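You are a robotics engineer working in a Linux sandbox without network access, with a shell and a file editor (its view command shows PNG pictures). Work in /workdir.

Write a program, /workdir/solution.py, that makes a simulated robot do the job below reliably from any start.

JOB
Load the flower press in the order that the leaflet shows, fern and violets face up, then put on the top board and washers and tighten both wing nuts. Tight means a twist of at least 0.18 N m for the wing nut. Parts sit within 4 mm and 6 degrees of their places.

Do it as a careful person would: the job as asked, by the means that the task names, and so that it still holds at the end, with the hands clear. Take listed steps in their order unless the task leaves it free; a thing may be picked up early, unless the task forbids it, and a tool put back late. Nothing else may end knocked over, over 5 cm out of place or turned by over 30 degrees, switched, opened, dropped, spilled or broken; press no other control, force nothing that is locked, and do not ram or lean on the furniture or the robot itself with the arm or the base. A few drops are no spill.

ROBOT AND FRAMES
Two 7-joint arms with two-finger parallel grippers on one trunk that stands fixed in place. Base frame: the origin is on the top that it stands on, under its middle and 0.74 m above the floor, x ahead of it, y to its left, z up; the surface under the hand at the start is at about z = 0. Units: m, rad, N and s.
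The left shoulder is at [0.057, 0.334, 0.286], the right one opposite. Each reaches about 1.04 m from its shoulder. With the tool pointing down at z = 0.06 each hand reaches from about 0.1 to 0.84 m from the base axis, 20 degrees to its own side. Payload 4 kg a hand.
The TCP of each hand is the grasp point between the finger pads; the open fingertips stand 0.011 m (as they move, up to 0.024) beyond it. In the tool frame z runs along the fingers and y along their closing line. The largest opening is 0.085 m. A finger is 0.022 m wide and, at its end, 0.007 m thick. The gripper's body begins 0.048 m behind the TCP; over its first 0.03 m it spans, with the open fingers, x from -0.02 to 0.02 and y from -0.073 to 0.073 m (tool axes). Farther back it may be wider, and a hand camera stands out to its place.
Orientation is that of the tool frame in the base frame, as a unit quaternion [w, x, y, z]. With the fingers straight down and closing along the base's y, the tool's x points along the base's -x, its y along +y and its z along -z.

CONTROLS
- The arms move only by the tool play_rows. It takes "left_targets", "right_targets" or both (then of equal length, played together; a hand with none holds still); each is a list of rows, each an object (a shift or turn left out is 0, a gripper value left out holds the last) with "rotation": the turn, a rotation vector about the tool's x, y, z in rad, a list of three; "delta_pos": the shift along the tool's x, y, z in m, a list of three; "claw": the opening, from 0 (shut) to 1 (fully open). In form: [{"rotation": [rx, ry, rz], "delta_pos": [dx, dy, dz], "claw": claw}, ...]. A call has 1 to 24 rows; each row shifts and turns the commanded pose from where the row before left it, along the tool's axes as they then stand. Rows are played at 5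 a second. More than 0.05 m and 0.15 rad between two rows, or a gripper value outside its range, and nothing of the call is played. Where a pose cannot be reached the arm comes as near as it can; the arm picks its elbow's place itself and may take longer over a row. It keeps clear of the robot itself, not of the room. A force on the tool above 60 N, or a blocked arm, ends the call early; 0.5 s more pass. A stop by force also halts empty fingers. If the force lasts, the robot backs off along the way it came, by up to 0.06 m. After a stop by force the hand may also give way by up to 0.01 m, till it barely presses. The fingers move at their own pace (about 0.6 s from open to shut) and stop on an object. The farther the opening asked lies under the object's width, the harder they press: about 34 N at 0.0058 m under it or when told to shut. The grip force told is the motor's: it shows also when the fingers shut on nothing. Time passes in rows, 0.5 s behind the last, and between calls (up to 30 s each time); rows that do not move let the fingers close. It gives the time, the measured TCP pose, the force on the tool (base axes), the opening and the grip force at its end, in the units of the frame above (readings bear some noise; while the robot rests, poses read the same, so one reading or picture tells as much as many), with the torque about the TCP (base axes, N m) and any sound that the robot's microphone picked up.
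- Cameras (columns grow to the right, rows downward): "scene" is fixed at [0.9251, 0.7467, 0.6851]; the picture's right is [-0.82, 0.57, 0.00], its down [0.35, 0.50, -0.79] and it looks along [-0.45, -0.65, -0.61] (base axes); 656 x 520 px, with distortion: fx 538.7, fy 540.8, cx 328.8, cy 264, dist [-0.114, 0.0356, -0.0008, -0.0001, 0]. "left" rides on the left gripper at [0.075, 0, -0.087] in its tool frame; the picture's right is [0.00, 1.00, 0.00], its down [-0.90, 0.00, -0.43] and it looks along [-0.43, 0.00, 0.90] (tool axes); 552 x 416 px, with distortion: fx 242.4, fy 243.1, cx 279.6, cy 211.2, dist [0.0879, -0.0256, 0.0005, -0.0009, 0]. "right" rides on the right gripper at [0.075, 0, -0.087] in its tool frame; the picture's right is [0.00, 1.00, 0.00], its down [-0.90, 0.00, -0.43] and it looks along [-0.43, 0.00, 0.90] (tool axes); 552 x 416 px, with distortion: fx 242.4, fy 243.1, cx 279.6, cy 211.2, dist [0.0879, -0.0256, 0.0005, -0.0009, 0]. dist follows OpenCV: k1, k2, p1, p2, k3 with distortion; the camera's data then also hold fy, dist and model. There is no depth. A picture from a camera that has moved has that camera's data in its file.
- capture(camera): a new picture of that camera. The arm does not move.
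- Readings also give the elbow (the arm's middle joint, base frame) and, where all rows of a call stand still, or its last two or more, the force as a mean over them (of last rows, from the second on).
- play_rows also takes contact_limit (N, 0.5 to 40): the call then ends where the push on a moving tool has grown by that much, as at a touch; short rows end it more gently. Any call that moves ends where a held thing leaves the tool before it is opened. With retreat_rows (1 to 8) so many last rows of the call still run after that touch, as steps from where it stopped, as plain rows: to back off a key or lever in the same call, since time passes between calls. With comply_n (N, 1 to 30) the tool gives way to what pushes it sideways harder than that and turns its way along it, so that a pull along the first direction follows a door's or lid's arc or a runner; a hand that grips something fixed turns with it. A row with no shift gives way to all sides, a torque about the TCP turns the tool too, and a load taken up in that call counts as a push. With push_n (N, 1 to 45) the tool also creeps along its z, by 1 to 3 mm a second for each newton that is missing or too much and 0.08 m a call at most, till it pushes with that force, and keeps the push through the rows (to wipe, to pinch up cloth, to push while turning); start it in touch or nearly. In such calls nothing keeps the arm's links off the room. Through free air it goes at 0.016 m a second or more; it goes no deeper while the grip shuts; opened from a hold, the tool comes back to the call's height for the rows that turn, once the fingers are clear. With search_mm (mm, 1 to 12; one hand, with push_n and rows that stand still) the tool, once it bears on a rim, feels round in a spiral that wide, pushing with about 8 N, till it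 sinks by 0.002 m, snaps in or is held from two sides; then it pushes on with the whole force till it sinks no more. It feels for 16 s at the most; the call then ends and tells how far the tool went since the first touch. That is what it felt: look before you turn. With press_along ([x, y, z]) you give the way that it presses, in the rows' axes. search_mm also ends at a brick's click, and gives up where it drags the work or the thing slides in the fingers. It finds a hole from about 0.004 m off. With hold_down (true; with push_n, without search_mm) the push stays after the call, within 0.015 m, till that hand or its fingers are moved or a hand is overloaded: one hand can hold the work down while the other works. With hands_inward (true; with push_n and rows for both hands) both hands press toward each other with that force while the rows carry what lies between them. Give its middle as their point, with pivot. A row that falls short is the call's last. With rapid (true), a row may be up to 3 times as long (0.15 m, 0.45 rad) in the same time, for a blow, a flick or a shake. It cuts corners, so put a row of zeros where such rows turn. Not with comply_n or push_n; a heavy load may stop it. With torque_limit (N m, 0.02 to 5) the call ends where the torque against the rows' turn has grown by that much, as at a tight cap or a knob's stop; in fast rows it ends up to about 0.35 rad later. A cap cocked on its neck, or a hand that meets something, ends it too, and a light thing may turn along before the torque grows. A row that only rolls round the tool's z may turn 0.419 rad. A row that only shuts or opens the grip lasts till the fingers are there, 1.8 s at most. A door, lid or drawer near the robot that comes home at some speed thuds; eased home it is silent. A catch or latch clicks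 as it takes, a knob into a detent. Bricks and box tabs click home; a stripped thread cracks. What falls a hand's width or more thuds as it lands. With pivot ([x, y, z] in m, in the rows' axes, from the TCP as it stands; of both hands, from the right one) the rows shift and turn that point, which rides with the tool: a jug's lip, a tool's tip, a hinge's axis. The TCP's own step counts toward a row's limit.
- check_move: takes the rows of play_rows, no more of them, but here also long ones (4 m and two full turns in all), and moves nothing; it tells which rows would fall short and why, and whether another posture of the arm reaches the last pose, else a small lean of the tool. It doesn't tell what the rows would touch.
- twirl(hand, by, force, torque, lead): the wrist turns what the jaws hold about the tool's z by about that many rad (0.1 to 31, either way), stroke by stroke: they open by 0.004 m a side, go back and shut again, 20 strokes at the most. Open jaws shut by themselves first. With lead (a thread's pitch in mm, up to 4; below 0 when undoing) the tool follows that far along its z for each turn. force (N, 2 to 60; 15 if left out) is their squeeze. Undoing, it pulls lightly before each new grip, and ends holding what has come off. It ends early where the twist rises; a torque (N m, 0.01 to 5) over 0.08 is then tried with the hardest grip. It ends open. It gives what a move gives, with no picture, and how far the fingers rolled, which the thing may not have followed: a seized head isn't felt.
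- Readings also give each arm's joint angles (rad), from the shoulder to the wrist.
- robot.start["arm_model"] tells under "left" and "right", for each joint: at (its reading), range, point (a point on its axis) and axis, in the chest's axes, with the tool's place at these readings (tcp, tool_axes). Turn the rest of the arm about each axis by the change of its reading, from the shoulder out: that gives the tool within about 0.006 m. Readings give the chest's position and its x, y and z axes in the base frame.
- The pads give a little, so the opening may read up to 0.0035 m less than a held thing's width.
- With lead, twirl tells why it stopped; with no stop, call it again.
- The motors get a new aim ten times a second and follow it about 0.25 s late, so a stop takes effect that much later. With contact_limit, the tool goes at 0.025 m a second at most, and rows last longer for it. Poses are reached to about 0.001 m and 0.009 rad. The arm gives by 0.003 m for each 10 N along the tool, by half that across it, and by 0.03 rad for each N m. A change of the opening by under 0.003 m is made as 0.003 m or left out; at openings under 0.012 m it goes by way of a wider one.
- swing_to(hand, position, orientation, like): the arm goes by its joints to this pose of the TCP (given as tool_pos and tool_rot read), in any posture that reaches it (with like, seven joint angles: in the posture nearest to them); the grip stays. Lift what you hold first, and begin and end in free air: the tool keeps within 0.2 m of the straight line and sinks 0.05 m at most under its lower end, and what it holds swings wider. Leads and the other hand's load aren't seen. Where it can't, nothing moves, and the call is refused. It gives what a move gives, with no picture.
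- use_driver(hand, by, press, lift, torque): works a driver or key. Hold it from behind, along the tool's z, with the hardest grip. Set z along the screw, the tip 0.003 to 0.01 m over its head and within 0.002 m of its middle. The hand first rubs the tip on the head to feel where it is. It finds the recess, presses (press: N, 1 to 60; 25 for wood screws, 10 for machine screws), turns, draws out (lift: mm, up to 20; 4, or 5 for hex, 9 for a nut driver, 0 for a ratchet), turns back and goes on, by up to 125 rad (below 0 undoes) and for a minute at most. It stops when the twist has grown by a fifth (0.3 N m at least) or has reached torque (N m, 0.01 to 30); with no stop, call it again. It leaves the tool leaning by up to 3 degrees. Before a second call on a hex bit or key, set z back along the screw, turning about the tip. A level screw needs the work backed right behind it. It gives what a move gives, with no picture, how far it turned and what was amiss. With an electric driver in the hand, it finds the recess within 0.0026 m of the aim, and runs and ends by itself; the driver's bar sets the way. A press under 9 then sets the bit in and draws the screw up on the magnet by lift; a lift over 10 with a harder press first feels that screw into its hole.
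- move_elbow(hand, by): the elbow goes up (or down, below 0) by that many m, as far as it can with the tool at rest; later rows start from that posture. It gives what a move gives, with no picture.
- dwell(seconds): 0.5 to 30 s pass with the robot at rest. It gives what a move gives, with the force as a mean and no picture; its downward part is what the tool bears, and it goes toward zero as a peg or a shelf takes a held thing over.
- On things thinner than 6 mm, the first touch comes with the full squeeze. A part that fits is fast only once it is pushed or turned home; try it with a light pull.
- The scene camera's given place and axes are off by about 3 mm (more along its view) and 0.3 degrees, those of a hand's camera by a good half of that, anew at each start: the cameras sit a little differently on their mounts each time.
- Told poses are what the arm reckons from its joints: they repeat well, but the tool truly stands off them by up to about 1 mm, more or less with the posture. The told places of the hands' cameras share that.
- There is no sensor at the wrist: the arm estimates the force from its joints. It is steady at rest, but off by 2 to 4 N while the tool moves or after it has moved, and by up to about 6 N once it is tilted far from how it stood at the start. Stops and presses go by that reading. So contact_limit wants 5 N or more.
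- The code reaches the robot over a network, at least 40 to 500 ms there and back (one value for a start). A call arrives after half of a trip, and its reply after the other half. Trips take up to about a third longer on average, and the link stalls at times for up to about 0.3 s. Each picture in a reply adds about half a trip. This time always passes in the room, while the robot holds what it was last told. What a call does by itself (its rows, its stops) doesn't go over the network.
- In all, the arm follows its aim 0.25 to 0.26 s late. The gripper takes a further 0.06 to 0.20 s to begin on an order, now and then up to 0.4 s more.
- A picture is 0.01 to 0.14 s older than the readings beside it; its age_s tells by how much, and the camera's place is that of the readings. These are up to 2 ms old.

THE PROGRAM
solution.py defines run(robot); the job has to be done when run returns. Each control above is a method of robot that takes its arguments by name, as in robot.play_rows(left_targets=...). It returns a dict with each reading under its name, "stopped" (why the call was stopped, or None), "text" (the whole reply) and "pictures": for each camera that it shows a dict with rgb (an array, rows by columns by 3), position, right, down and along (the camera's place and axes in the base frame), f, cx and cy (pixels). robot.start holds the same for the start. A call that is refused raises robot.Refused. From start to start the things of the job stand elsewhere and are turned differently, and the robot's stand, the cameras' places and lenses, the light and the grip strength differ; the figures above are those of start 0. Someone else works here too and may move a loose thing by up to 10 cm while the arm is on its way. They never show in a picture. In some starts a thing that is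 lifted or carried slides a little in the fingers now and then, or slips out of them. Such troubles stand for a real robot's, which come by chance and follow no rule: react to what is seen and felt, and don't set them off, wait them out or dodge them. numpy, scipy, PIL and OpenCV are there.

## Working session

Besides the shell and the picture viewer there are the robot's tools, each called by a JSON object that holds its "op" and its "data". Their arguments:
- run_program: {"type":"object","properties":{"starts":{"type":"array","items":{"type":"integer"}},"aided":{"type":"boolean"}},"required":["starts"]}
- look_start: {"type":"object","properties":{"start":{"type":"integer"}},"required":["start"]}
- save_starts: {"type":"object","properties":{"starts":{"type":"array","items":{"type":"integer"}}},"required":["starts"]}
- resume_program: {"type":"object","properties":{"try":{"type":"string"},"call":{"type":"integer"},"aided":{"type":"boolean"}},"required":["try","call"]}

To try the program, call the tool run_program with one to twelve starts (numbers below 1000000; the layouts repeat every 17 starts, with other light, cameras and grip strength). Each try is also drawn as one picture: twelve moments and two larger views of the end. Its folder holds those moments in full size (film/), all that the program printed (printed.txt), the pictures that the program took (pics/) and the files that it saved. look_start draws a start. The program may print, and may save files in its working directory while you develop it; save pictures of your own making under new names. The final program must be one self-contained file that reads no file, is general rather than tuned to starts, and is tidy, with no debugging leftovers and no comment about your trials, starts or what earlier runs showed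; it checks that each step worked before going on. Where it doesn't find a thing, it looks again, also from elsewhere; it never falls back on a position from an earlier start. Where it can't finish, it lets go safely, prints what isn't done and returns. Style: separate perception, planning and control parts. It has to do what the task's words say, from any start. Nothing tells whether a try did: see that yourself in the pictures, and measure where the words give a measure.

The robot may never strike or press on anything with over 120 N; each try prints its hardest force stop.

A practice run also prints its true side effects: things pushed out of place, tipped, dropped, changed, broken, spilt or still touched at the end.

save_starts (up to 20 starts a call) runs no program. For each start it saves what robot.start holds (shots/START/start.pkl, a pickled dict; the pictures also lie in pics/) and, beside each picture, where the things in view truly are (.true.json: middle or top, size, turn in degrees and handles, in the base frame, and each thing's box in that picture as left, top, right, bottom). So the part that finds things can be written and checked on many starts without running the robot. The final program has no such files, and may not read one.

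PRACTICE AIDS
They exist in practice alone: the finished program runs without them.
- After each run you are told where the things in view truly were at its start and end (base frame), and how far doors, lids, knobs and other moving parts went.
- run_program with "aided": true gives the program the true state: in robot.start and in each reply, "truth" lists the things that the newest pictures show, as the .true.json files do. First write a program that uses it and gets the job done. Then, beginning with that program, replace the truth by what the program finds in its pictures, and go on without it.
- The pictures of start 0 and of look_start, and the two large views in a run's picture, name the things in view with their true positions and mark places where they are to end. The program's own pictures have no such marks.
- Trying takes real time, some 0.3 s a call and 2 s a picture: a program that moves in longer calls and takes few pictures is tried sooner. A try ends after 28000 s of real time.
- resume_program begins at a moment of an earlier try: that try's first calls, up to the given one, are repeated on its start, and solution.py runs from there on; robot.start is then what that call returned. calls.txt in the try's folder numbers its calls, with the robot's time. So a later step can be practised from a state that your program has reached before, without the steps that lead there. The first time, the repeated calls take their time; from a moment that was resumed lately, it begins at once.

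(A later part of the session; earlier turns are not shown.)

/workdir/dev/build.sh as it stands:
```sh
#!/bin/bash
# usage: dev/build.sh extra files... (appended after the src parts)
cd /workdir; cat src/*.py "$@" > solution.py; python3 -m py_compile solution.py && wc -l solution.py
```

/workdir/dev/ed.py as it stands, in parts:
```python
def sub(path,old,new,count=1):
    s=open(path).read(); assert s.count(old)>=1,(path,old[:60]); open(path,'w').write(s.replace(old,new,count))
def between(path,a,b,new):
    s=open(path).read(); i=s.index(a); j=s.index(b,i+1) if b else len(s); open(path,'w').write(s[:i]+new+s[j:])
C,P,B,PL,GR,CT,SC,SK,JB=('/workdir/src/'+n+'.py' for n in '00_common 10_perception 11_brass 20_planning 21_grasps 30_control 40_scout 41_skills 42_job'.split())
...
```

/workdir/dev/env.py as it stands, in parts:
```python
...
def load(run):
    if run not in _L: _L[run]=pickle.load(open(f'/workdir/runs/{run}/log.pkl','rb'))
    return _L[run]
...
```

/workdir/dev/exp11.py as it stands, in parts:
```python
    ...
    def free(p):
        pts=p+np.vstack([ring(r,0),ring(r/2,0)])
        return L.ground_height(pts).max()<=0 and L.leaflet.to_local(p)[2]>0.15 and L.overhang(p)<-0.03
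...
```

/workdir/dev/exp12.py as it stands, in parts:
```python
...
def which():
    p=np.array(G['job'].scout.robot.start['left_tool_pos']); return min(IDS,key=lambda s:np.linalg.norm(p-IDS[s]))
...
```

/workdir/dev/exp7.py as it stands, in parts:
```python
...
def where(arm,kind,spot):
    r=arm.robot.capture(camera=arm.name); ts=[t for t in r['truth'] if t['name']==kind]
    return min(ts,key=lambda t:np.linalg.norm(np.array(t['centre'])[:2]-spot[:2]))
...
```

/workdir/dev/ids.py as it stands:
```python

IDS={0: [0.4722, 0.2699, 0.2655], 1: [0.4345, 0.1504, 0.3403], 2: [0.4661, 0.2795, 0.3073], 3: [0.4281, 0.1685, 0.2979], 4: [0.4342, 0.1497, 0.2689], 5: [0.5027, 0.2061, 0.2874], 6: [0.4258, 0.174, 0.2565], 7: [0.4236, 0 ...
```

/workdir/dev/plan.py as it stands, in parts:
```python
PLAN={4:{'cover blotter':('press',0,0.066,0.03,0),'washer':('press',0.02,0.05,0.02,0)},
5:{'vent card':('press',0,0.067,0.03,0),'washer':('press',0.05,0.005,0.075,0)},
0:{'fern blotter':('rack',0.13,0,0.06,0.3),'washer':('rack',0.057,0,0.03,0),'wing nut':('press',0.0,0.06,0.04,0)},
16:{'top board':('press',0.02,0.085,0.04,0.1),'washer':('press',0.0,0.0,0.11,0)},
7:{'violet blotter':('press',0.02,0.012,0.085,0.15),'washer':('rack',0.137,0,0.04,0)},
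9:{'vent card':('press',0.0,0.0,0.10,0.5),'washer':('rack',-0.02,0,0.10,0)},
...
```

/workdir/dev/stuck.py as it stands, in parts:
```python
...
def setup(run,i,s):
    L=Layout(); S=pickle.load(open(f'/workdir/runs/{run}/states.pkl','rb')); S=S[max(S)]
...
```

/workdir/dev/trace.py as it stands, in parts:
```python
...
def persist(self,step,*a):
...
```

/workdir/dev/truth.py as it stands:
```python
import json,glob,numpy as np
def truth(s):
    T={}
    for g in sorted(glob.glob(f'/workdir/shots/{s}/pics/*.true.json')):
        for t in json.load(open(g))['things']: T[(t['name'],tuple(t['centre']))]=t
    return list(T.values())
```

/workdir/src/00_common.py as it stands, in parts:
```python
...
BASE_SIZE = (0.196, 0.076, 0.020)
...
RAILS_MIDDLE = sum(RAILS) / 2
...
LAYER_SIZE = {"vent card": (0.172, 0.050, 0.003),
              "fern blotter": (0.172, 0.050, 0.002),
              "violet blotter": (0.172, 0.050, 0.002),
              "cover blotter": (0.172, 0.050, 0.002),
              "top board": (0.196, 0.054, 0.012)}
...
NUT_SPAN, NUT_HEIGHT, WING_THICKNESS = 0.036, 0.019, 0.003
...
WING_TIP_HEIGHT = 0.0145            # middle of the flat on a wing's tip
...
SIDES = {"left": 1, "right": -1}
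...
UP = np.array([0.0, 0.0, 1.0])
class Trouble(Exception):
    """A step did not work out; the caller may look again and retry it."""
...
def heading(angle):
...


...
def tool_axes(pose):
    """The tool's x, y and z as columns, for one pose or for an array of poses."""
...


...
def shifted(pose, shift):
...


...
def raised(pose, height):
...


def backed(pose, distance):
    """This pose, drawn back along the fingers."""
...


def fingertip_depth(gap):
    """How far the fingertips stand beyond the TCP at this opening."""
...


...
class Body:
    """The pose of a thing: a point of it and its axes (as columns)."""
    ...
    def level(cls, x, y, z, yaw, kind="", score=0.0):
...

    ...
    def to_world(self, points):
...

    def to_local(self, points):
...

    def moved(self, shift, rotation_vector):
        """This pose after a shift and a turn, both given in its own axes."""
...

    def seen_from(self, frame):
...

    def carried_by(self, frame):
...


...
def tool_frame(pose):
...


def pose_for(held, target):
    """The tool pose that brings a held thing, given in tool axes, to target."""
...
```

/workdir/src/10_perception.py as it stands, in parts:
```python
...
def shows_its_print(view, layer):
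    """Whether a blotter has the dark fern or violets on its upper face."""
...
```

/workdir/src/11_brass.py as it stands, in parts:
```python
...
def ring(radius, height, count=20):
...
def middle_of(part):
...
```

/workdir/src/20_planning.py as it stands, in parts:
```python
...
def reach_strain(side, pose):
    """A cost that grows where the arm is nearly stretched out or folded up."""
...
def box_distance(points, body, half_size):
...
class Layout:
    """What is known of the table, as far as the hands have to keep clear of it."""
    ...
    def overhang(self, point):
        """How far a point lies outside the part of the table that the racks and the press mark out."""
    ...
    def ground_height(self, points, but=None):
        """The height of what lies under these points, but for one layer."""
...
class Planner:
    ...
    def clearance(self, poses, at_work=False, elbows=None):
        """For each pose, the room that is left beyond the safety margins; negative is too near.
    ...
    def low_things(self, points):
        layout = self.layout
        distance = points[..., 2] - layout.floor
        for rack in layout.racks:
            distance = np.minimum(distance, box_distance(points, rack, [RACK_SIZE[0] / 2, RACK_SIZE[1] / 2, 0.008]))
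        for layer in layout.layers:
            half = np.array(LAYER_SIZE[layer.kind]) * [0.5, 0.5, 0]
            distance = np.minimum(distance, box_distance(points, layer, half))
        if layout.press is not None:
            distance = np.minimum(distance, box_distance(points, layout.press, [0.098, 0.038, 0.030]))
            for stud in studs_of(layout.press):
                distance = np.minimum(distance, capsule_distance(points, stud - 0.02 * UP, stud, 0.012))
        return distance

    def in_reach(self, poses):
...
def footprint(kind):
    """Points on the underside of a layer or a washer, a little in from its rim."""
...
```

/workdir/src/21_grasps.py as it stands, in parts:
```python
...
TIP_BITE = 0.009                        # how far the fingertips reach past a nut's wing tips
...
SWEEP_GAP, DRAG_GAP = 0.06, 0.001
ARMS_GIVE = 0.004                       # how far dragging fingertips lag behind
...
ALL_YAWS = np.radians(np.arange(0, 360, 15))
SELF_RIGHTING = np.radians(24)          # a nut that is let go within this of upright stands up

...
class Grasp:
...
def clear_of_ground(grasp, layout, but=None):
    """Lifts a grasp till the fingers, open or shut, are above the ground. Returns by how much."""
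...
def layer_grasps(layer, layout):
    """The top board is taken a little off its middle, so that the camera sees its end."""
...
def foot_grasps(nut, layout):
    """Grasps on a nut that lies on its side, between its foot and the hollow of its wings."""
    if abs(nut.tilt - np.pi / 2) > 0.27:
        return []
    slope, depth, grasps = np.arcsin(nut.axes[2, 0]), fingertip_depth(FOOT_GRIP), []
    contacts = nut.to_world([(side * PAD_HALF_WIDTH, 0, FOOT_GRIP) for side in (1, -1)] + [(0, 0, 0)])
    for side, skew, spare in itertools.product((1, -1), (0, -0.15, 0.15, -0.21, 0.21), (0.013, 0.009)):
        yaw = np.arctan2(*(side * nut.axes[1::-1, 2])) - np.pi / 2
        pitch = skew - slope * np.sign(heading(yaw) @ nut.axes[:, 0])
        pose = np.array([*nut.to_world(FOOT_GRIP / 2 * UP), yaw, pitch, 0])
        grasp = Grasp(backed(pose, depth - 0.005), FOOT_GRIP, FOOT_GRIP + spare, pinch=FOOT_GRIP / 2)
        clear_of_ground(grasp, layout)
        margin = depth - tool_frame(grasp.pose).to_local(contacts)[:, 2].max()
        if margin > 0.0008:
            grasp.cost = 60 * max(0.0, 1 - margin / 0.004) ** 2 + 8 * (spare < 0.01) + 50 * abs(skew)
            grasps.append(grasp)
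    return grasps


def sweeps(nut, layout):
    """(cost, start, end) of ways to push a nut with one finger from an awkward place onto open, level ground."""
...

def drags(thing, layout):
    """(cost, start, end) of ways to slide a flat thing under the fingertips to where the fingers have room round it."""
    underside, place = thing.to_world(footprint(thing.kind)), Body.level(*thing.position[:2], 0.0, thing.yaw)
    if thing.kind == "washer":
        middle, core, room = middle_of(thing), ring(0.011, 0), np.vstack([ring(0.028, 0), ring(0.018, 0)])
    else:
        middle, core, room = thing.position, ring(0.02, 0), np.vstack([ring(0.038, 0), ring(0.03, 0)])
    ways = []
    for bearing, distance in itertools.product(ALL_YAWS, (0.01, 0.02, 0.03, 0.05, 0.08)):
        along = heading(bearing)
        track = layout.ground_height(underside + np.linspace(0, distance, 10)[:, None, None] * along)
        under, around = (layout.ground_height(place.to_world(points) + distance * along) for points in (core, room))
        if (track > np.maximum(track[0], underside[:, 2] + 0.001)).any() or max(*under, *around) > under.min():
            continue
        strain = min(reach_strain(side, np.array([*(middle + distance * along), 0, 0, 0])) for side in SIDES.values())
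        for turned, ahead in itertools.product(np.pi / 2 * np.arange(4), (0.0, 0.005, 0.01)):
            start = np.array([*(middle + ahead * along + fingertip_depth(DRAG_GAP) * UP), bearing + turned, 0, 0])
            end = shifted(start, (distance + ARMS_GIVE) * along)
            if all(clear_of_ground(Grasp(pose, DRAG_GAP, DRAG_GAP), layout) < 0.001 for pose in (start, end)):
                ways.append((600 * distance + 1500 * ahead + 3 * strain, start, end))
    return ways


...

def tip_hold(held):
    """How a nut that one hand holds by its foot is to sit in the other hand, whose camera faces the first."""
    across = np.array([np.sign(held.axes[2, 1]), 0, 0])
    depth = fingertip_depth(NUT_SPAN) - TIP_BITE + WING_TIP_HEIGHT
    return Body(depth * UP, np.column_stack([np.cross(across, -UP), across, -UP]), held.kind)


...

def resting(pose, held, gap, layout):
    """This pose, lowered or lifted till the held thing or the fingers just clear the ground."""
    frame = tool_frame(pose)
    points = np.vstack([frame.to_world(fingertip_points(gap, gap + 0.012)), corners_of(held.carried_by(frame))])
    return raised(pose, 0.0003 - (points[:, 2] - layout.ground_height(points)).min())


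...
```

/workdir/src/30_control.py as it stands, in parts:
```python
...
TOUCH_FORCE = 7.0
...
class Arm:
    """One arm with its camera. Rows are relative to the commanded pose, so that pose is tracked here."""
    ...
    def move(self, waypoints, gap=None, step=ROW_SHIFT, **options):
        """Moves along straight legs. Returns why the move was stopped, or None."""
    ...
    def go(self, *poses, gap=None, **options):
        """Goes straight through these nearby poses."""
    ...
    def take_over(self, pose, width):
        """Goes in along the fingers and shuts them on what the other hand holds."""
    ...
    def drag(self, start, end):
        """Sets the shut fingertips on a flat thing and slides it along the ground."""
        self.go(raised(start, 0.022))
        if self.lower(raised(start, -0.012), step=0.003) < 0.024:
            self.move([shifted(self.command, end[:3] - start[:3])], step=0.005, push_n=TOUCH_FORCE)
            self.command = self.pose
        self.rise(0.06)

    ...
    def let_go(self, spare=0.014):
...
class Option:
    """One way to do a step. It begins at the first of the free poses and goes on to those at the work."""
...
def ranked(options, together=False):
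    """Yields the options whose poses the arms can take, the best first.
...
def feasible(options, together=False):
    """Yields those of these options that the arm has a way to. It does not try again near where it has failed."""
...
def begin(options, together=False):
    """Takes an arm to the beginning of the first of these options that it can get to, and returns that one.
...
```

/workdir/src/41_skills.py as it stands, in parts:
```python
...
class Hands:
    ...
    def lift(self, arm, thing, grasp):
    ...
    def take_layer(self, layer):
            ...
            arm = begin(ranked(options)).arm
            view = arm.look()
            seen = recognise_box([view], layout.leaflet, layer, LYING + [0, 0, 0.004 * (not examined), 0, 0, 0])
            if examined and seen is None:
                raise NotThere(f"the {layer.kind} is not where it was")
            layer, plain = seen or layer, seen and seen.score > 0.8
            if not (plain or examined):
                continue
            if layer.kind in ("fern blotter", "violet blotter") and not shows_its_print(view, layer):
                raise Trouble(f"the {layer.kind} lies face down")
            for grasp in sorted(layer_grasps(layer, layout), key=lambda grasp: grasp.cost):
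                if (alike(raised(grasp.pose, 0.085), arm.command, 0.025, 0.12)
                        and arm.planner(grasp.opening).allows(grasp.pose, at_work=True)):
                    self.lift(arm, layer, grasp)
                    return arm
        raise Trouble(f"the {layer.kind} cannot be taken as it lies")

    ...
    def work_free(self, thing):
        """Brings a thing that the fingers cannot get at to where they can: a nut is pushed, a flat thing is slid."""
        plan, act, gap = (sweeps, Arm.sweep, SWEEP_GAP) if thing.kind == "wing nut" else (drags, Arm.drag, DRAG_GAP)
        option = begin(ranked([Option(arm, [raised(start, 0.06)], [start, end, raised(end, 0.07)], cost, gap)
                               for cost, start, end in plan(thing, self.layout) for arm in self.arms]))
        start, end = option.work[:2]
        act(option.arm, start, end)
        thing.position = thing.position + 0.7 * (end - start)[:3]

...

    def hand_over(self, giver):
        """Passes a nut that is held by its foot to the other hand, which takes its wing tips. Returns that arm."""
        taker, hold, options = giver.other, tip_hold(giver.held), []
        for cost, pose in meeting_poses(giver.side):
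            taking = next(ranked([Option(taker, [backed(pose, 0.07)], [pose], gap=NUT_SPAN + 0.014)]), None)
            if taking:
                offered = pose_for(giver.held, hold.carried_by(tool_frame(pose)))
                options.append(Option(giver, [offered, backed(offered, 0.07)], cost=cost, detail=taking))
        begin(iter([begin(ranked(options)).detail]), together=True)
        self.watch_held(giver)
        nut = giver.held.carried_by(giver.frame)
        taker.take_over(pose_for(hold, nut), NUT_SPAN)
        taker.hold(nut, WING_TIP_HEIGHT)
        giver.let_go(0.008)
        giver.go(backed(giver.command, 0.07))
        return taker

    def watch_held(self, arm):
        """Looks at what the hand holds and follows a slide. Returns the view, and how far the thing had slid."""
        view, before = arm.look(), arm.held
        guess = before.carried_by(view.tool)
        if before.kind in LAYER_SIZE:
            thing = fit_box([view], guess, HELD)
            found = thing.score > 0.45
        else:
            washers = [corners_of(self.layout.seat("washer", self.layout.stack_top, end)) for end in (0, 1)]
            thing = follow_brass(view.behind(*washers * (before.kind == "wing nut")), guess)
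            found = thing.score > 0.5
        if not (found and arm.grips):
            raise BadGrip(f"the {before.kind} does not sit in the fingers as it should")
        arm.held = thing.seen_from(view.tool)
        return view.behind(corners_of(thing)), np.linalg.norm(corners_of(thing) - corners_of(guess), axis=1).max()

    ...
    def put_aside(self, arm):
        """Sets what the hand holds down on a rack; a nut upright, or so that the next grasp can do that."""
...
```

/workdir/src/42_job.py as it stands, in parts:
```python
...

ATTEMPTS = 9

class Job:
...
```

```bash
cd /workdir; grep -E " shut (left|right) 0.01[5-9]" runs/0[23]*/trace.txt | grep -v "0.0180" | cut -c6-170 | head -50; grep -E "take_over" runs/0[23]*/trace.txt | cut -c6-120 | head -30
```

```text
022_start0/trace.txt: 104.8 shut right 0.0170 -> None gap 0.0172 F 21.2 [ 500.7 -293.3   33.7][-115.3  -18.9    0. ]
022_start0/trace.txt: 128.5 shut right 0.0170 -> None gap 0.0172 F 28.6 [ 515.1 -271.1   33.9][-117.2   18.5    3.3]
022_start0/trace.txt: 148.7 shut right 0.0170 -> None gap 0.0172 F 21.8 [ 579.9 -255.4   33.5][-99.   -8.2   2.2]
022_start0/trace.txt: 185.1 shut right 0.0170 -> None gap 0.0172 F 31.0 [ 580.9 -258.    33.9][-99.8  -9.8   4.8]
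022_start0/trace.txt: 221.2 shut right 0.0170 -> None gap 0.0172 F 34.3 [ 582.8 -255.3   33.2][-121.1  -12.7    1. ]
022_start0/trace.txt: 245.7 shut right 0.0170 -> None gap 0.0172 F 33.4 [ 522.4 -257.7   33.8][-119.7  -16.5    0.5]
022_start0/trace.txt: 269.8 shut right 0.0170 -> None gap 0.0172 F 28.9 [ 516.  -266.8   33.4][-141.5    9.3    3.1]
022_start0/trace.txt: 290.1 shut right 0.0170 -> None gap 0.0172 F 23.0 [ 516.6 -267.1   33.6][-137.6    9.4    2. ]
022_start0/trace.txt: 312.5 shut right 0.0170 -> None gap 0.0172 F 33.9 [ 515.8 -266.5   33.7][-138.8    9.     0.9]
022_start0/trace.txt: 333.4 shut right 0.0170 -> None gap 0.0172 F 34.1 [ 516.3 -265.9   32.4][-138.9    8.6    0.2]
022_start3/trace.txt: 100.9 shut right 0.0170 -> None gap 0.0173 F 38.0 [ 514.9 -405.8   34. ][-282.5  -10.5   -4.7]
022_start3/trace.txt: 126.1 shut right 0.0170 -> None gap 0.0173 F 38.9 [ 568.1 -405.3   33.8][-278.5   -7.1   -1.2]
022_start3/trace.txt: 151.1 shut right 0.0170 -> None gap 0.0173 F 37.4 [ 567.  -404.4   33.3][-278.5   -8.6   -2.1]
022_start3/trace.txt: 175.2 shut right 0.0170 -> None gap 0.0173 F 38.5 [ 567.2 -405.3   32.7][-280.2   -9.3   -3. ]
022_start3/trace.txt: 199.7 shut right 0.0170 -> None gap 0.0173 F 38.1 [ 568.2 -403.9   34. ][-279.6   -8.3   -2.9]
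022_start3/trace.txt: 223.4 shut right 0.0170 -> None gap 0.0173 F 37.1 [ 568.2 -403.5   33.5][-278.6   -8.9   -2.4]
022_start3/trace.txt: 246.0 shut right 0.0170 -> None gap 0.0173 F 38.7 [ 567.4 -404.3   33.8][-277.8   -9.5   -2.4]
022_start3/trace.txt: 267.8 shut right 0.0170 -> None gap 0.0173 F 37.5 [ 567.2 -404.    33.9][-278.7   -9.5   -2.9]
022_start4/trace.txt: 103.3 shut right 0.0170 -> None gap 0.0173 F 21.6 [ 522.8 -396.8   33.7][-214.4    9.8    3. ]
022_start4/trace.txt: 125.9 shut right 0.0170 -> None gap 0.0173 F 18.9 [ 541.6 -367.1   33. ][-218.4    9.1    1. ]
022_start4/trace.txt: 151.1 shut right 0.0170 -> None gap 0.0173 F 21.7 [ 540.8 -366.5   34. ][-219.9    9.6    0.5]
022_start4/trace.txt: 170.7 shut right 0.0170 -> None gap 0.0173 F 19.8 [ 541.8 -366.4   33.3][-217.8    9.3    1.5]
022_start4/trace.txt: 189.9 shut right 0.0170 -> None gap 0.0173 F 19.7 [ 541.3 -366.1   33.3][-219.6    9.3    1.5]
022_start4/trace.txt: 209.2 shut right 0.0170 -> None gap 0.0173 F 19.4 [ 541.3 -366.9   33.1][-219.     9.2    1.4]
022_start4/trace.txt: 227.6 shut right 0.0170 -> None gap 0.0173 F 19.2 [ 541.3 -367.3   33. ][-219.5    8.9    2. ]
022_start4/trace.txt: 247.8 shut right 0.0170 -> None gap 0.0173 F 20.0 [ 541.2 -367.2   33.3][-217.8    9.5    2. ]
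022_start4/trace.txt: 273.0 shut right 0.0170 -> None gap 0.0173 F 22.4 [ 540.6 -366.8   33.4][-219.4    9.3    1. ]
022_start4/trace.txt: 295.0 shut right 0.0170 -> None gap 0.0173 F 18.3 [ 541.9 -366.1   34.1][-218.5   10.1    2. ]
022_start4/trace.txt: 323.3 shut right 0.0170 -> None gap 0.0173 F 21.6 [ 541.  -366.8   33.2][-217.7    9.5    0.8]
023_start0/trace.txt:  71.3 shut right 0.0170 -> None gap 0.0168 F 29.2 [ 495.8 -302.9   32.7][-115.6    3.5    0.1]
023_start3/trace.txt:  73.9 shut right 0.0170 -> None gap 0.0168 F 27.3 [ 515.3 -400.7   32.1][-101.3    1.6    0.3]
023_start9/trace.txt:  75.8 shut right 0.0170 -> None gap 0.0172 F 29.2 [ 468.9 -336.2   28.7][-294.5   -9.2    0.2]
023_start9/trace.txt: 125.9 shut left 0.0170 -> None gap 0.0172 F 33.6 [410.  509.   26.6][156.3  10.8   0.1]
025_start3/trace.txt: 408.0 shut right 0.0170 -> None gap 0.0168 F 39.1 [ 517.2 -395.3   32.4][-102.6  -11.     0.1]
025_start8/trace.txt: 390.0 shut left 0.0170 -> None gap 0.0167 F 21.2 [ 320.1 -189.    32.8][170.8  -9.    0.1]
025_start9/trace.txt: 493.2 shut right 0.0170 -> None gap 0.0168 F 29.6 [ 467.5 -336.    28.5][-295.6   -9.4   -0.3]
025_start9/trace.txt: 583.4 shut left 0.0170 -> None gap 0.0172 F 34.2 [370.9 504.5  26.6][176.3 -12.6   0.1]
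029_start1/trace.txt: 452.4 w  777 shut left 0.0170 -> None gap 0.0172 F 18.6 [351.9 445.6  26.7][213.9  -8.3   0. ]
029_start4/trace.txt: 383.9 w  749 shut right 0.0170 -> None gap 0.0173 F 18.8 [ 522.  -396.7   32.5][-213.6   10.9    0.2]
029_start7/trace.txt: 714.6 w 1331 shut left 0.0170 -> None gap 0.0166 F 36.1 [728.3 372.5  25.9][141.3   5.7  -0.1]
031_start10/trace.txt: 416.4 w  776 shut left 0.0170 -> None gap 0.0172 F 25.3 [674.4 303.2  31.9][38.4 -4.4 -0. ]
031_start10/trace.txt: 523.5 w  971 shut left 0.0170 -> None gap 0.0168 F 21.5 [ 160.6 -313.1   27.1][162.1 -18.9   0.3]
031_start12/trace.txt: 515.4 w  942 shut right 0.0170 -> None gap 0.0173 F 43.8 [ 520.4 -359.6   33.7][-206.1  -21.3   -0.1]
031_start12/trace.txt: 664.2 w 1163 shut right 0.0170 -> None gap 0.0173 F 44.2 [ 631.  -225.5   33.4][-308.2  -14.8    0.1]
031_start14/trace.txt: 369.2 w  787 shut left 0.0170 -> None gap 0.0119 F 32.7 [ 195.7 -281.1   35.3][111.2  19.8   0. ]
031_start14/trace.txt: 563.5 w 1094 shut left 0.0170 -> None gap 0.0167 F 33.5 [ 363.8 -230.1   33.1][70.8 -5.7 -0.1]
031_start2/trace.txt: 382.8 w  733 shut right 0.0170 -> None gap 0.0172 F 19.7 [ 701.  -287.4   26.5][-223.8   -5.    -0.1]
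031_start2/trace.txt: 601.5 w 1168 shut right 0.0170 -> None gap 0.0172 F 19.9 [226.6 171.   34.1][-69.5  19.7  -0.1]
031_start2/trace.txt: 682.2 w 1299 shut right 0.0170 -> None gap 0.0172 F 18.8 [170.6 126.4  33.2][-130.4  -12.8    0.1]
031_start9/trace.txt: 655.7 w 1232 shut right 0.0170 -> None gap 0.0172 F 33.6 [ 467.7 -337.5   27.5][-294.2  -15.3    0. ]
023_start9/trace.txt: 147.1 take_over right [400.1 147.6 108.6][ 82.5 -45.5  -5.6] 0.0360 -> None 
025_start3/trace.txt: 432.0 take_over left [ 398.8 -150.3  109.1][-89.6 -46.    0.1] 0.0360 -> None 
025_start8/trace.txt: 403.6 take_over right [ 599.9 -150.5  109.8][ 89.8 -45.8  -0.1] 0.0360 -> None 
025_start9/trace.txt: 511.7 take_over left [ 400.3 -151.   108.9][-90.  -45.6   0. ] 0.0360 -> None 
025_start9/trace.txt: 601.8 take_over right [400.2 150.8 109.7][ 89.8 -45.8  -0.1] 0.0360 -> None 
029_start1/trace.txt: 472.5 w  829 take_over right [ 399.  -149.3  109.2][ 90.2 -46.1   0.3] 0.0360 -> None 
029_start4/trace.txt: 404.7 w  801 take_over left [399.2 149.1 110.7][-90.1 -45.6  -0.5] 0.0360 -> None 
029_start7/trace.txt: 737.6 w 1388 take_over right [400.    0.7 109.8][ 89.8 -46.   -0.1] 0.0360 -> None 
031_start10/trace.txt: 432.7 w  816 take_over right [400.3  -0.2 108.2][ 90.4 -46.1   0.3] 0.0360 -> None 
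031_start10/trace.txt: 543.7 w 1018 take_over right [ 598.2 -149.7  110. ][ 89.6 -45.8  -0.3] 0.0360 -> None 
031_start12/trace.txt: 686.6 w 1212 take_over left [600.8 149.2 110.1][-90.1 -45.8   0.3] 0.0360 -> None 
031_start14/trace.txt: 582.7 w 1138 take_over right [400.2  -0.4 108.2][ 89.9 -45.8   0.1] 0.0360 -> None 
031_start2/trace.txt: 404.6 w  787 take_over left [ 400.4 -149.9  108.8][-90.  -45.7  -0.1] 0.0360 -> None 
031_start2/trace.txt: 612.4 w 1193 !! take_over left [399.6 150.1 110.1][-90.  -45.8  -0.1] 0.0360 Trouble the left
031_start2/trace.txt: 703.5 w 1347 take_over left [400.9  -0.6 109.7][-89.7 -45.8   0. ] 0.0360 -> None 
031_start9/trace.txt: 675.7 w 1273 take_over left [ 400.4 -150.4  109.6][-90.1 -45.7  -0.3] 0.0360 -> None 
031_start9/trace.txt: 791.5 w 1479 take_over right [499.9 150.  109.8][ 90.1 -46.3   0. ] 0.0360 -> None 
036_start14/trace.txt: 390.0 w  778 take_over right [399.2  -0.4 109.4][ 90.5 -45.8   0.4] 0.0360 -> None 
039_start0/trace.txt: 991.8 w 1706 take_over left [401.  149.8 109.5][-90.  -45.9   0.2] 0.0360 -> None 
039_start16/trace.txt:1003.3 w 2362 take_over right [601.1   0.8 109.7][ 90.2 -45.8   0.2] 0.0360 -> None 
039_start7/trace.txt:1001.3 w 1592 take_over right [399.9   0.9 110.3][ 89.4 -45.9  -0.4] 0.0360 -> None 
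039_start9/trace.txt: 540.4 w 1036 take_over right [399.9 151.  109.3][ 90.3 -46.    0. ] 0.0360 -> None 
039_start9/trace.txt: 609.9 w 1188 !! take_over left [ 399.9 -150.5  109.9][-89.3 -46.2   0.5] 0.0360 Trouble the w
039_start9/trace.txt: 677.6 w 1291 take_over right [ 399.2 -149.5  109.8][ 89.8 -45.7  -0.2] 0.0360 -> None 
```

```bash
cd /workdir; grep -nE "brass_spots V|shut right 0.0170" runs/039_start0/trace.txt | awk -F: '$1>340' | cut -c1-130 | grep -B1 "shut" ; cat > /tmp/a.py <<'E'
exec(open('/workdir/dev/env.py').read())
r='039_start0'
for i,e in enumerate(load(r)):
    if i<92: continue
    t=[ (t['centre'],t.get('yaw'),t.get('tilt')) for t in (e[1].get('truth') or []) if t['name'].startswith('wing nut') and t['centre'][1]<-0.15]
    if t and e[0]!='scene': print(i,e[1].get('time_s'),e[0],t)
E
python3 /tmp/a.py | head -60
```

```text
349: 588.5 w 1022 brass_spots V94 0.0139 -> (<wing nut [ 497.4 -300.8    5.4] y0.0 t0.0 r0 s1.00>) 
353: 598.2 w 1038 shut right 0.0170 0.0000 -> None gap 0.0128 F 33.9 [ 500.4 -294.    35.6][-296.8   19.5    0. ]
--
466: 795.9 w 1350 brass_spots V129 0.0139 -> (<wing nut [ 474.6 -264.3    5.4] y0.0 t0.0 r0 s1.00>) 
470: 806.2 w 1376 shut right 0.0170 0.0000 -> None gap 0.0096 F 33.2 [ 471.4 -272.3   36.4][-111.    21.1   -0.1]
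--
485: 830.1 w 1413 brass_spots V135 0.0147 -> (<wing nut [ 476.4 -268.8    6.2] y0.0 t0.0 r0 s0.99>) 
489: 838.5 w 1433 shut right 0.0170 0.0000 -> None gap 0.0088 F 33.5 [ 475.3 -275.4   36.1][-287.9  -21.6    0.1]
--
506: 872.6 w 1481 brass_spots V143 0.0131 -> (<wing nut [ 482.2 -266.9    4.6] y0.0 t0.0 r0 s0.99>) 
510: 881.6 w 1493 shut right 0.0170 0.0000 -> None gap 0.012 F 33.7 [ 478.8 -276.9   34.4][-106.3   30.2   -0.3]
--
552: 959.3 w 1643 brass_spots V157 0.0134 -> (<wing nut [ 477.4 -237.3    4.9] y0.0 t0.0 r0 s1.00>) 
556: 970.7 w 1658 shut right 0.0170 0.0000 -> None gap 0.0172 F 21.5 [ 474.4 -240.8   32.7][-128.4   10.7   -0.2]
92 None left [([0.497, -0.3, 0.013], 64.0, 90)]
93 None left [([0.497, -0.3, 0.013], 64.0, 90)]
94 None right [([0.497, -0.3, 0.013], 64.0, 90)]
95 None right [([0.497, -0.3, 0.013], 64.0, 90)]
96 None right [([0.504, -0.304, 0.011], 74.0, 132)]
97 None right [([0.504, -0.304, 0.011], 74.0, 132)]
98 None left [([0.504, -0.304, 0.011], 74.0, 132)]
99 None left [([0.504, -0.304, 0.011], 74.0, 132)]
100 None left [([0.504, -0.304, 0.011], 74.0, 132)]
101 None left [([0.504, -0.304, 0.011], 74.0, 132)]
103 None right [([0.504, -0.304, 0.011], 74.0, 132)]
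104 None right [([0.504, -0.304, 0.011], 74.0, 132)]
105 None right [([0.504, -0.304, 0.011], 74.0, 132)]
106 None right [([0.504, -0.304, 0.011], 74.0, 132)]
107 None right [([0.504, -0.304, 0.011], 74.0, 132)]
108 None left [([0.504, -0.304, 0.011], 74.0, 132)]
109 None left [([0.504, -0.304, 0.011], 74.0, 132)]
110 None left [([0.504, -0.304, 0.011], 74.0, 132)]
111 None right [([0.504, -0.304, 0.011], 74.0, 132)]
112 None right [([0.504, -0.304, 0.011], 74.0, 132)]
113 None right [([0.504, -0.304, 0.011], 74.0, 132)]
114 None right [([0.504, -0.304, 0.011], 74.0, 132)]
115 None right [([0.504, -0.304, 0.011], 74.0, 132)]
116 None right [([0.504, -0.304, 0.011], 74.0, 132)]
117 None right [([0.504, -0.304, 0.011], 74.0, 132)]
119 None right [([0.504, -0.304, 0.011], 74.0, 132)]
120 None right [([0.504, -0.304, 0.011], 74.0, 132)]
121 None right [([0.494, -0.286, 0.011], 56.0, 132)]
122 None right [([0.494, -0.286, 0.011], 56.0, 132)]
123 None right [([0.489, -0.276, 0.011], 52.0, 132)]
124 None right [([0.489, -0.276, 0.011], 52.0, 132)]
125 None right [([0.484, -0.27, 0.012], 52.0, 105)]
126 None right [([0.484, -0.27, 0.012], 52.0, 105)]
127 None right [([0.474, -0.265, 0.012], 68.0, 90)]
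128 None right [([0.474, -0.265, 0.012], 68.0, 90)]
129 None right [([0.474, -0.265, 0.012], 68.0, 90)]
130 None right [([0.474, -0.265, 0.012], 68.0, 90)]
131 None right [([0.476, -0.267, 0.012], 72.0, 90)]
133 None right [([0.476, -0.267, 0.012], 72.0, 90)]
134 None right [([0.476, -0.267, 0.012], 72.0, 90)]
135 None right [([0.476, -0.267, 0.012], 72.0, 90)]
136 None right [([0.476, -0.267, 0.012], 72.0, 90)]
138 None right [([0.481, -0.268, 0.012], 73.0, 90)]
139 None right [([0.481, -0.268, 0.012], 73.0, 90)]
141 None right [([0.481, -0.268, 0.012], 73.0, 90)]
142 None right [([0.481, -0.268, 0.012], 73.0, 90)]
143 None right [([0.481, -0.268, 0.012], 73.0, 90)]
144 None right [([0.481, -0.268, 0.012], 73.0, 90)]
145 None left [([0.487, -0.271, 0.011], 60.0, 132)]
147 None right [([0.487, -0.271, 0.011], 60.0, 132)]
148 None right [([0.487, -0.271, 0.011], 60.0, 132)]
149 None right [([0.485, -0.263, 0.012], 51.0, 114)]
150 None right [([0.485, -0.263, 0.012], 51.0, 114)]
151 None right [([0.483, -0.255, 0.012], 49.0, 107)]
152 None right [([0.483, -0.255, 0.012], 49.0, 107)]
153 None right [([0.482, -0.245, 0.012], 49.0, 107)]
154 None right [([0.482, -0.245, 0.012], 49.0, 107)]
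155 None right [([0.476, -0.239, 0.013], 52.0, 90)]
156 None right [([0.476, -0.239, 0.013], 52.0, 90)]
157 None right [([0.476, -0.239, 0.013], 52.0, 90)]
```

```bash
cd /workdir; cp -r src src_bak6; cat dev/ed.py; cat > /tmp/e.py <<'E'
exec(open('/workdir/dev/ed.py').read())
sub(GR,"8 * (spare < 0.01) + 50 * abs(skew)\n","8 * (spare < 0.01) + 50 * abs(skew)\n            grasp.cost += 300 * max(0.0, abs(pitch) - 0.2)\n")
sub(GR,'''    """Grasps on a nut that lies on its side, between its foot and the hollow of its wings."""''',
'''    """Grasps on a nut that lies on its side, between its foot and the hollow of its wings.

    Fingers that lean as far as the wings slope get no depth on either wing, so they are kept more upright.
    """''')
sub(PL,'''            distance = np.minimum(distance, box_distance(points, layout.press, [0.098, 0.038, 0.030]))
''','''            for half in ([0.098, 0.038, 0.002], [0.098, 0.028, layout.stack_top - BASE_SIZE[2] + 0.004]):
                distance = np.minimum(distance, box_distance(points, layout.press, half))
''')
sub(GR,'''def drags(thing, layout):
    """(cost, start, end) of ways to slide a flat thing under the fingertips to where the fingers have room round it."""
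    underside, place = thing.to_world(footprint(thing.kind)), Body.level(*thing.position[:2], 0.0, thing.yaw)
    if thing.kind == "washer":
        middle, core, room = middle_of(thing), ring(0.011, 0), np.vstack([ring(0.028, 0), ring(0.018, 0)])
    else:
        middle, core, room = thing.position, ring(0.02, 0), np.vstack([ring(0.038, 0), ring(0.03, 0)])
    ways = []
    for bearing, distance in itertools.product(ALL_YAWS, (0.01, 0.02, 0.03, 0.05, 0.08)):
        along = heading(bearing)
        track = layout.ground_height(underside + np.linspace(0, distance, 10)[:, None, None] * along)
        under, around = (layout.ground_height(place.to_world(points) + distance * along) for points in (core, room))
        if (track > np.maximum(track[0], underside[:, 2] + 0.001)).any() or max(*under, *around) > under.min():
            continue
        strain = min(reach_strain(side, np.array([*(middle + distance * along), 0, 0, 0])) for side in SIDES.values())
        for turned, ahead in itertools.product(np.pi / 2 * np.arange(4), (0.0, 0.005, 0.01)):
            start = np.array([*(middle + ahead * along + fingertip_depth(DRAG_GAP) * UP), bearing + turned, 0, 0])
            end = shifted(start, (distance + ARMS_GIVE) * along)
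            if all(clear_of_ground(Grasp(pose, DRAG_GAP, DRAG_GAP), layout) < 0.001 for pose in (start, end)):
                ways.append((600 * distance + 1500 * ahead + 3 * strain, start, end))
    return ways
''','''def awkwardness(place, yaws, planners):
    """A cost for how little room and reach the better placed arm has for a leaning pinch at this place."""
    poses = np.array([[*(place + 0.02 * UP), yaw, pitch, 0] for yaw in yaws for pitch in (0.34, -0.34)])
    costs = []
    for planner in planners:
        room = np.where(planner.in_reach(poses), planner.clearance(poses, at_work=True), -0.05)
        costs.append(4000 * max(0.0, 0.015 - room.max()) + 3 * reach_strain(planner.side, poses[room.argmax()]))
    return min(costs)


def drags(thing, layout, planners):
    """(cost, start, end) of ways to slide a flat thing under the fingertips to where a hand has room round it."""
    underside, place = thing.to_world(footprint(thing.kind)), Body.level(*thing.position[:2], 0.0, thing.yaw)
    if thing.kind == "washer":
        middle, yaws, radii = middle_of(thing), ALL_YAWS[::3], (0.011, 0.018, 0.028)
    else:
        middle, yaws, radii = thing.position, (thing.yaw, thing.yaw + np.pi), (0.02, 0.03, 0.04)
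    ways = []
    for bearing, distance in itertools.product(ALL_YAWS, (0.015, 0.025, 0.035, 0.05, 0.08)):
        along = heading(bearing)
        goal = place.moved(distance * along @ place.axes, np.zeros(3))
        track = layout.ground_height(underside + np.linspace(0, distance, 10)[:, None, None] * along)
        under, *around = (layout.ground_height(goal.to_world(ring(radius, 0))) for radius in radii)
        if ((track > np.maximum(track[0], underside[:, 2] + 0.001)).any() or np.max([under, *around]) > under.min()
                or layout.overhang(goal.position) > max(layout.overhang(middle), -0.03)):
            continue
        cost = 600 * distance + awkwardness(goal.position + under.min() * UP, yaws, planners)
        for turned, ahead in itertools.product(np.pi / 2 * np.arange(4), (0.0, 0.005, 0.01)):
            start = np.array([*(middle + ahead * along + fingertip_depth(DRAG_GAP) * UP), bearing + turned, 0, 0])
            end = shifted(start, (distance + ARMS_GIVE) * along)
            if all(clear_of_ground(Grasp(pose, DRAG_GAP, DRAG_GAP), layout) < 0.001 for pose in (start, end)):
                ways.append((cost + 1500 * ahead + 40 * thing.tilt * abs(np.sin(turned)), start, end))
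    return ways
''')
sub(SK,'''        plan, act, gap = (sweeps, Arm.sweep, SWEEP_GAP) if thing.kind == "wing nut" else (drags, Arm.drag, DRAG_GAP)
        option = begin(ranked([Option(arm, [raised(start, 0.06)], [start, end, raised(end, 0.07)], cost, gap)
                               for cost, start, end in plan(thing, self.layout) for arm in self.arms]))
''','''        if thing.kind == "wing nut":
            ways, act, gap = sweeps(thing, self.layout), Arm.sweep, SWEEP_GAP
        else:
            planners = [arm.planner(0.06, alone=True) for arm in self.arms]
            ways, act, gap = drags(thing, self.layout, planners), Arm.drag, DRAG_GAP
        option = begin(ranked([Option(arm, [raised(start, 0.06)], [start, end, raised(end, 0.07)], cost, gap)
                               for cost, start, end in ways for arm in self.arms]))
''')
sub(CT,'''        """Sets the shut fingertips on a flat thing and slides it along the ground."""''','''        """Sets the shut fingertips on a flat thing and slides it, slowly enough for them to follow a slope."""''')
sub(CT,'''            self.move([shifted(self.command, end[:3] - start[:3])], step=0.005, push_n=TOUCH_FORCE)
''','''            self.move([shifted(self.command, end[:3] - start[:3])], step=0.0018, push_n=1.3 * TOUCH_FORCE)
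''')
sub(JB,"ATTEMPTS = 9","ATTEMPTS = 14")

sub(GR,between(GR,"def tip_hold(held):","def resting(pose"),'''def nut_meetings(held, giver_side):
    """(cost, giver's pose, taker's pose) for passing a nut that is held by its foot on by its wing tips.

    Each hand leans to its own side, and the taker's camera faces the giver.
    """
    across = np.array([np.sign(held.axes[2, 1]), 0, 0])
    depth = fingertip_depth(NUT_SPAN) - TIP_BITE + WING_TIP_HEIGHT
    hold, ways = Body(depth * UP, np.column_stack([np.cross(across, -UP), across, -UP])), []
    for (x, y), z, swing, pitch in itertools.product(MEETING_PLACES, (0.11, 0.17, 0.26), SWINGS, (-0.8, -0.55, -1.05)):
        pose = np.array([x, y, z, giver_side * np.pi / 2 + swing, pitch, 0])
        cost = 150 * z + 30 * abs(swing) + 40 * abs(pitch + 0.8)
        ways.append((cost, pose_for(held, hold.carried_by(tool_frame(pose))), pose))
    return ways


def layer_meetings(held, giver_side):
    """(cost, giver's pose, taker's pose) for passing a layer on by its other face, with the hands nearly opposed."""
    depth, ways = fingertip_depth(LAYER_SIZE[held.kind][1]), []
    pinch = held.to_local((depth - 0.005) * UP)[0]
    for (x, y), z, swing, giver_up, taker_up, aside in itertools.product(
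            MEETING_PLACES, (0.16, 0.24), SWINGS, (1, -1), (1, -1), (0.036, -0.036)):
        offered = np.array([x, y, z, giver_side * giver_up * np.pi / 2 + swing, giver_up * OPPOSED_PITCH, 0])
        layer = held.carried_by(tool_frame(offered))
        tips = layer.to_world([pinch + aside, 0, 0])
        pose = np.array([*tips, -giver_side * taker_up * np.pi / 2 + swing, taker_up * OPPOSED_PITCH, 0])
        if tool_axes(pose)[:, 2] @ layer.axes[:, 2] > np.cos(0.8) and abs(pinch + aside) < 0.06:
            ways.append((150 * z + 30 * abs(swing) + 200 * abs(pinch + aside), offered, backed(pose, depth - 0.005)))
    return ways


''')
sub(GR,"SELF_RIGHTING =","""MEETING_PLACES = list(itertools.product((0.4, 0.5, 0.6), (-0.15, 0.0, 0.15)))
SWINGS = (0, -0.5, 0.5)                 # of the line between two hands that meet
OPPOSED_PITCH = 1.2
SELF_RIGHTING =""")
sub(SK,between(SK,"    def hand_over(self, giver):","    def watch_held("),'''    def hand_over(self, giver):
        """Passes a nut or a layer to the other hand, which takes it the right way up. Returns that arm."""
        taker, kind, options = giver.other, giver.held.kind, []
        meetings, width = (layer_meetings, LAYER_SIZE[kind][1]) if kind in LAYER_SIZE else (nut_meetings, NUT_SPAN)
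        for cost, offered, pose in meetings(giver.held, giver.side):
            taking = next(ranked([Option(taker, [backed(pose, 0.07)], [pose], gap=width + 0.014)]), None)
            if taking:
                options.append(Option(giver, [offered, backed(offered, 0.07)], cost=cost, detail=taking))
        option = begin(ranked(options))
        hold = giver.held.carried_by(tool_frame(option.free[0])).seen_from(tool_frame(option.detail.work[0]))
        begin(iter([option.detail]), together=True)
        self.watch_held(giver)
        thing = giver.held.carried_by(giver.frame)
        taker.take_over(pose_for(hold, thing), width)
        if kind in LAYER_SIZE:
            taker.hold(thing.moved(-LAYER_SIZE[kind][2] * UP, [np.pi, 0, 0]), 0.0)
        else:
            taker.hold(thing, WING_TIP_HEIGHT)
        giver.let_go(0.008)
        giver.go(backed(giver.command, 0.07))
        return taker

''')
sub(SK,'''            if layer.kind in ("fern blotter", "violet blotter") and not shows_its_print(view, layer):
                raise Trouble(f"the {layer.kind} lies face down")
''','''            face_down = layer.kind in ("fern blotter", "violet blotter") and not shows_its_print(view, layer)
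''')
sub(SK,'''                    self.lift(arm, layer, grasp)
                    return arm
''','''                    self.lift(arm, layer, grasp)
                    return self.hand_over(arm) if face_down else arm
''')
E
python3 /tmp/e.py; dev/build.sh; python3 dev/lint.py; grep -n "def ring" -A3 src/*.py
```

```text
def sub(path,old,new,count=1):
    s=open(path).read(); assert s.count(old)>=1,(path,old[:60]); open(path,'w').write(s.replace(old,new,count))
def between(path,a,b,new):
    s=open(path).read(); i=s.index(a); j=s.index(b,i+1) if b else len(s); open(path,'w').write(s[:i]+new+s[j:])
C,P,B,PL,GR,CT,SC,SK,JB=('/workdir/src/'+n+'.py' for n in '00_common 10_perception 11_brass 20_planning 21_grasps 30_control 40_scout 41_skills 42_job'.split())
TR='/workdir/dev/trace.py'
2732 solution.py
undefined set()
unused set()
unknown attrs set()
long lines 0
src/11_brass.py:7:def ring(radius, height, count=20):
src/11_brass.py-8-    angles = np.linspace(0, 2 * np.pi, count, endpoint=False)
src/11_brass.py-9-    return np.column_stack([radius * np.cos(angles), radius * np.sin(angles), np.full(count, height)])
src/11_brass.py-10-Traceback (most recent call last):
  File "/tmp/e.py", line 84, in <module>
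    sub(GR,between(GR,"def tip_hold(held):","def resting(pose"),'''def nut_meetings(held, giver_side):
           ~~~~~~~^^^^^^^^^^^^^^^^^^^^^^^^^^^^^^^^^^^^^^^^^^^^^
TypeError: between() missing 1 required positional argument: 'new'
```

```bash
cd /workdir; python3 - <<'E'
s=open('/tmp/e.py').read()
i=s.index('sub(GR,between(GR,"def tip_hold')
s="exec(open('/workdir/dev/ed.py').read())\n"+s[i:]
s=s.replace('sub(GR,between(GR,"def tip_hold(held):","def resting(pose"),','between(GR,"def tip_hold(held):","def resting(pose",').replace('sub(SK,between(SK,"    def hand_over(self, giver):","    def watch_held("),','between(SK,"    def hand_over(self, giver):","    def watch_held(",')
open('/tmp/e2.py','w').write(s)
E
python3 /tmp/e2.py; dev/build.sh; python3 dev/lint.py
cat > /tmp/a.py <<'E'
__name__='x'
exec(open('/workdir/dev/stuck.py').read())
# layer meetings offline
L,arms=setup('039_start13',47,13); L.fitted=[]
fern=Body.level(0.568,-0.111,0.002,np.radians(45),'fern blotter')
for arm in arms:
  seen=set()
  for g in layer_grasps(fern,L)+layer_grasps(Body.level(*L.racks[0].to_world([RAILS_MIDDLE,0,0])[:2],0.016,L.racks[0].yaw,'fern blotter'),Layout(press=L.press,racks=L.racks))[:1]:
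    lay=fern if g.feel else Body.level(*L.racks[0].to_world([RAILS_MIDDLE,0,0])[:2],0.016,L.racks[0].yaw,'fern blotter')
    held=lay.seen_from(tool_frame(g.pose)); key=(round(g.pose[4],2),round(held.position[0]*25))
    if key in seen or abs(key[0]) not in (0,0.34) or (key[0]==0 and g.feel): continue
    seen.add(key); arm.held=held; t=time.time()
    ways=layer_meetings(held,arm.side); options=[]
    for cost,offered,pose in ways:
        taking=next(ranked([Option(arm.other,[backed(pose,0.07)],[pose],gap=0.064)]),None)
        if taking: options.append(Option(arm,[offered,backed(offered,0.07)],cost=cost,detail=taking))
    rk=list(ranked(options)); o=next(feasible(iter(rk)),None)
    print(arm.name,key,len(ways),len(options),len(rk),o and (o.free[0].round(2),o.detail.work[0].round(2)),round(time.time()-t,1))
  arm.held=None
E
python3 /tmp/a.py
```

```text
2754 solution.py
undefined set()
unused set()
unknown attrs set()
long lines 0
left (np.float64(0.34), 0) 216 155 100 (array([ 0.4 ,  0.  ,  0.16, -1.57, -1.2 ,  0.  ]), array([ 0.4 , -0.04,  0.12, -1.57,  1.2 ,  0.  ])) 0.5
left (np.float64(-0.34), 0) 216 155 104 (array([0.6 , 0.15, 0.16, 1.57, 1.2 , 0.  ]), array([ 0.6 ,  0.11,  0.12, -1.57,  1.2 ,  0.  ])) 0.6
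left (np.float64(0.34), -1) 216 155 100 (array([ 0.4 ,  0.  ,  0.16, -1.57, -1.2 ,  0.  ]), array([ 0.4 , -0.04,  0.2 , -1.57,  1.2 ,  0.  ])) 0.6
left (np.float64(-0.34), -1) 108 77 52 (array([0.6 , 0.15, 0.16, 1.57, 1.2 , 0.  ]), array([ 0.6 ,  0.11,  0.12, -1.57,  1.2 ,  0.  ])) 0.3
left (np.float64(0.0), 0) 432 328 220 (array([0.6 , 0.15, 0.16, 1.57, 1.2 , 0.  ]), array([ 0.6 ,  0.13,  0.13, -1.57,  1.2 ,  0.  ])) 1.0
right (np.float64(0.34), 0) 216 142 98 (array([ 0.4 , -0.15,  0.16,  1.57, -1.2 ,  0.  ]), array([ 0.4 , -0.11,  0.12,  1.57,  1.2 ,  0.  ])) 0.5
right (np.float64(-0.34), 0) 216 142 98 (array([ 0.6 ,  0.15,  0.16, -1.57,  1.2 ,  0.  ]), array([0.6 , 0.19, 0.12, 1.57, 1.2 , 0.  ])) 0.5
right (np.float64(0.34), -1) 216 142 98 (array([ 0.4 ,  0.  ,  0.16,  1.57, -1.2 ,  0.  ]), array([0.4 , 0.04, 0.2 , 1.57, 1.2 , 0.  ])) 0.5
right (np.float64(-0.34), -1) 108 69 47 (array([ 0.6 ,  0.15,  0.16, -1.57,  1.2 ,  0.  ]), array([0.6 , 0.19, 0.12, 1.57, 1.2 , 0.  ])) 0.3
right (np.float64(0.0), 0) 432 290 202 (array([ 0.4 ,  0.  ,  0.16,  1.57, -1.2 ,  0.  ]), array([0.4 , 0.04, 0.19, 1.57, 1.2 , 0.  ])) 0.9
```

```bash
cd /workdir; cat > /tmp/e.py <<'E'
exec(open('/workdir/dev/ed.py').read())
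sub(GR,"MEETING_PLACES, (0.16, 0.24), SWINGS","MEETING_PLACES, (0.22, 0.28), SWINGS")
sub(SK,'''                    return self.hand_over(arm) if face_down else arm
''','''                    if face_down:
                        self.put_aside(self.hand_over(arm))
                        raise Trouble(f"the {layer.kind} lay face down and had to be turned over")
                    return arm
''')
E
python3 /tmp/e.py
cat > dev/exp13.py <<'E'

PLAN={13:{'vent card':('press',0,0.058,0.028,0),'fern blotter':('press',0.03,0.035,0.09,0.0)},
4:{'vent card':('press',0,-0.058,0.028,0),'fern blotter':'turn'},
5:{'vent card':('press',0,0.066,0.02,0),'fern blotter':('press',0,-0.037,0.085,0),'cover blotter':('press',0.0,0.05,0.035,0)},
12:{'vent card':('press',0,0.056,0.028,0),'fern blotter':('press',0,0.036,0.09,0),'cover blotter':('press',0,-0.066,0.02,0)}}
_inject=inject
def inject(h,arm):
    kind=arm.held.kind
    if PLAN.get(which(),{}).get(kind)=='turn':
        if not G.get(kind):
            G[kind]=1; h.put_aside(h.hand_over(arm)); raise Trouble('injected turn')
    else: _inject(h,arm)
def load_layers(self):
    for kind in self.order[:3]: self.persist(self.load_layer,kind)
    raise Trouble('end of test')
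Job.load_layers=load_layers
E
dev/build.sh; python3 dev/lint.py; dev/build.sh dev/trace.py dev/ids.py dev/plan.py dev/exp12.py dev/exp13.py
```

```text
2757 solution.py
undefined set()
unused set()
unknown attrs set()
long lines 0
2906 solution.py
```

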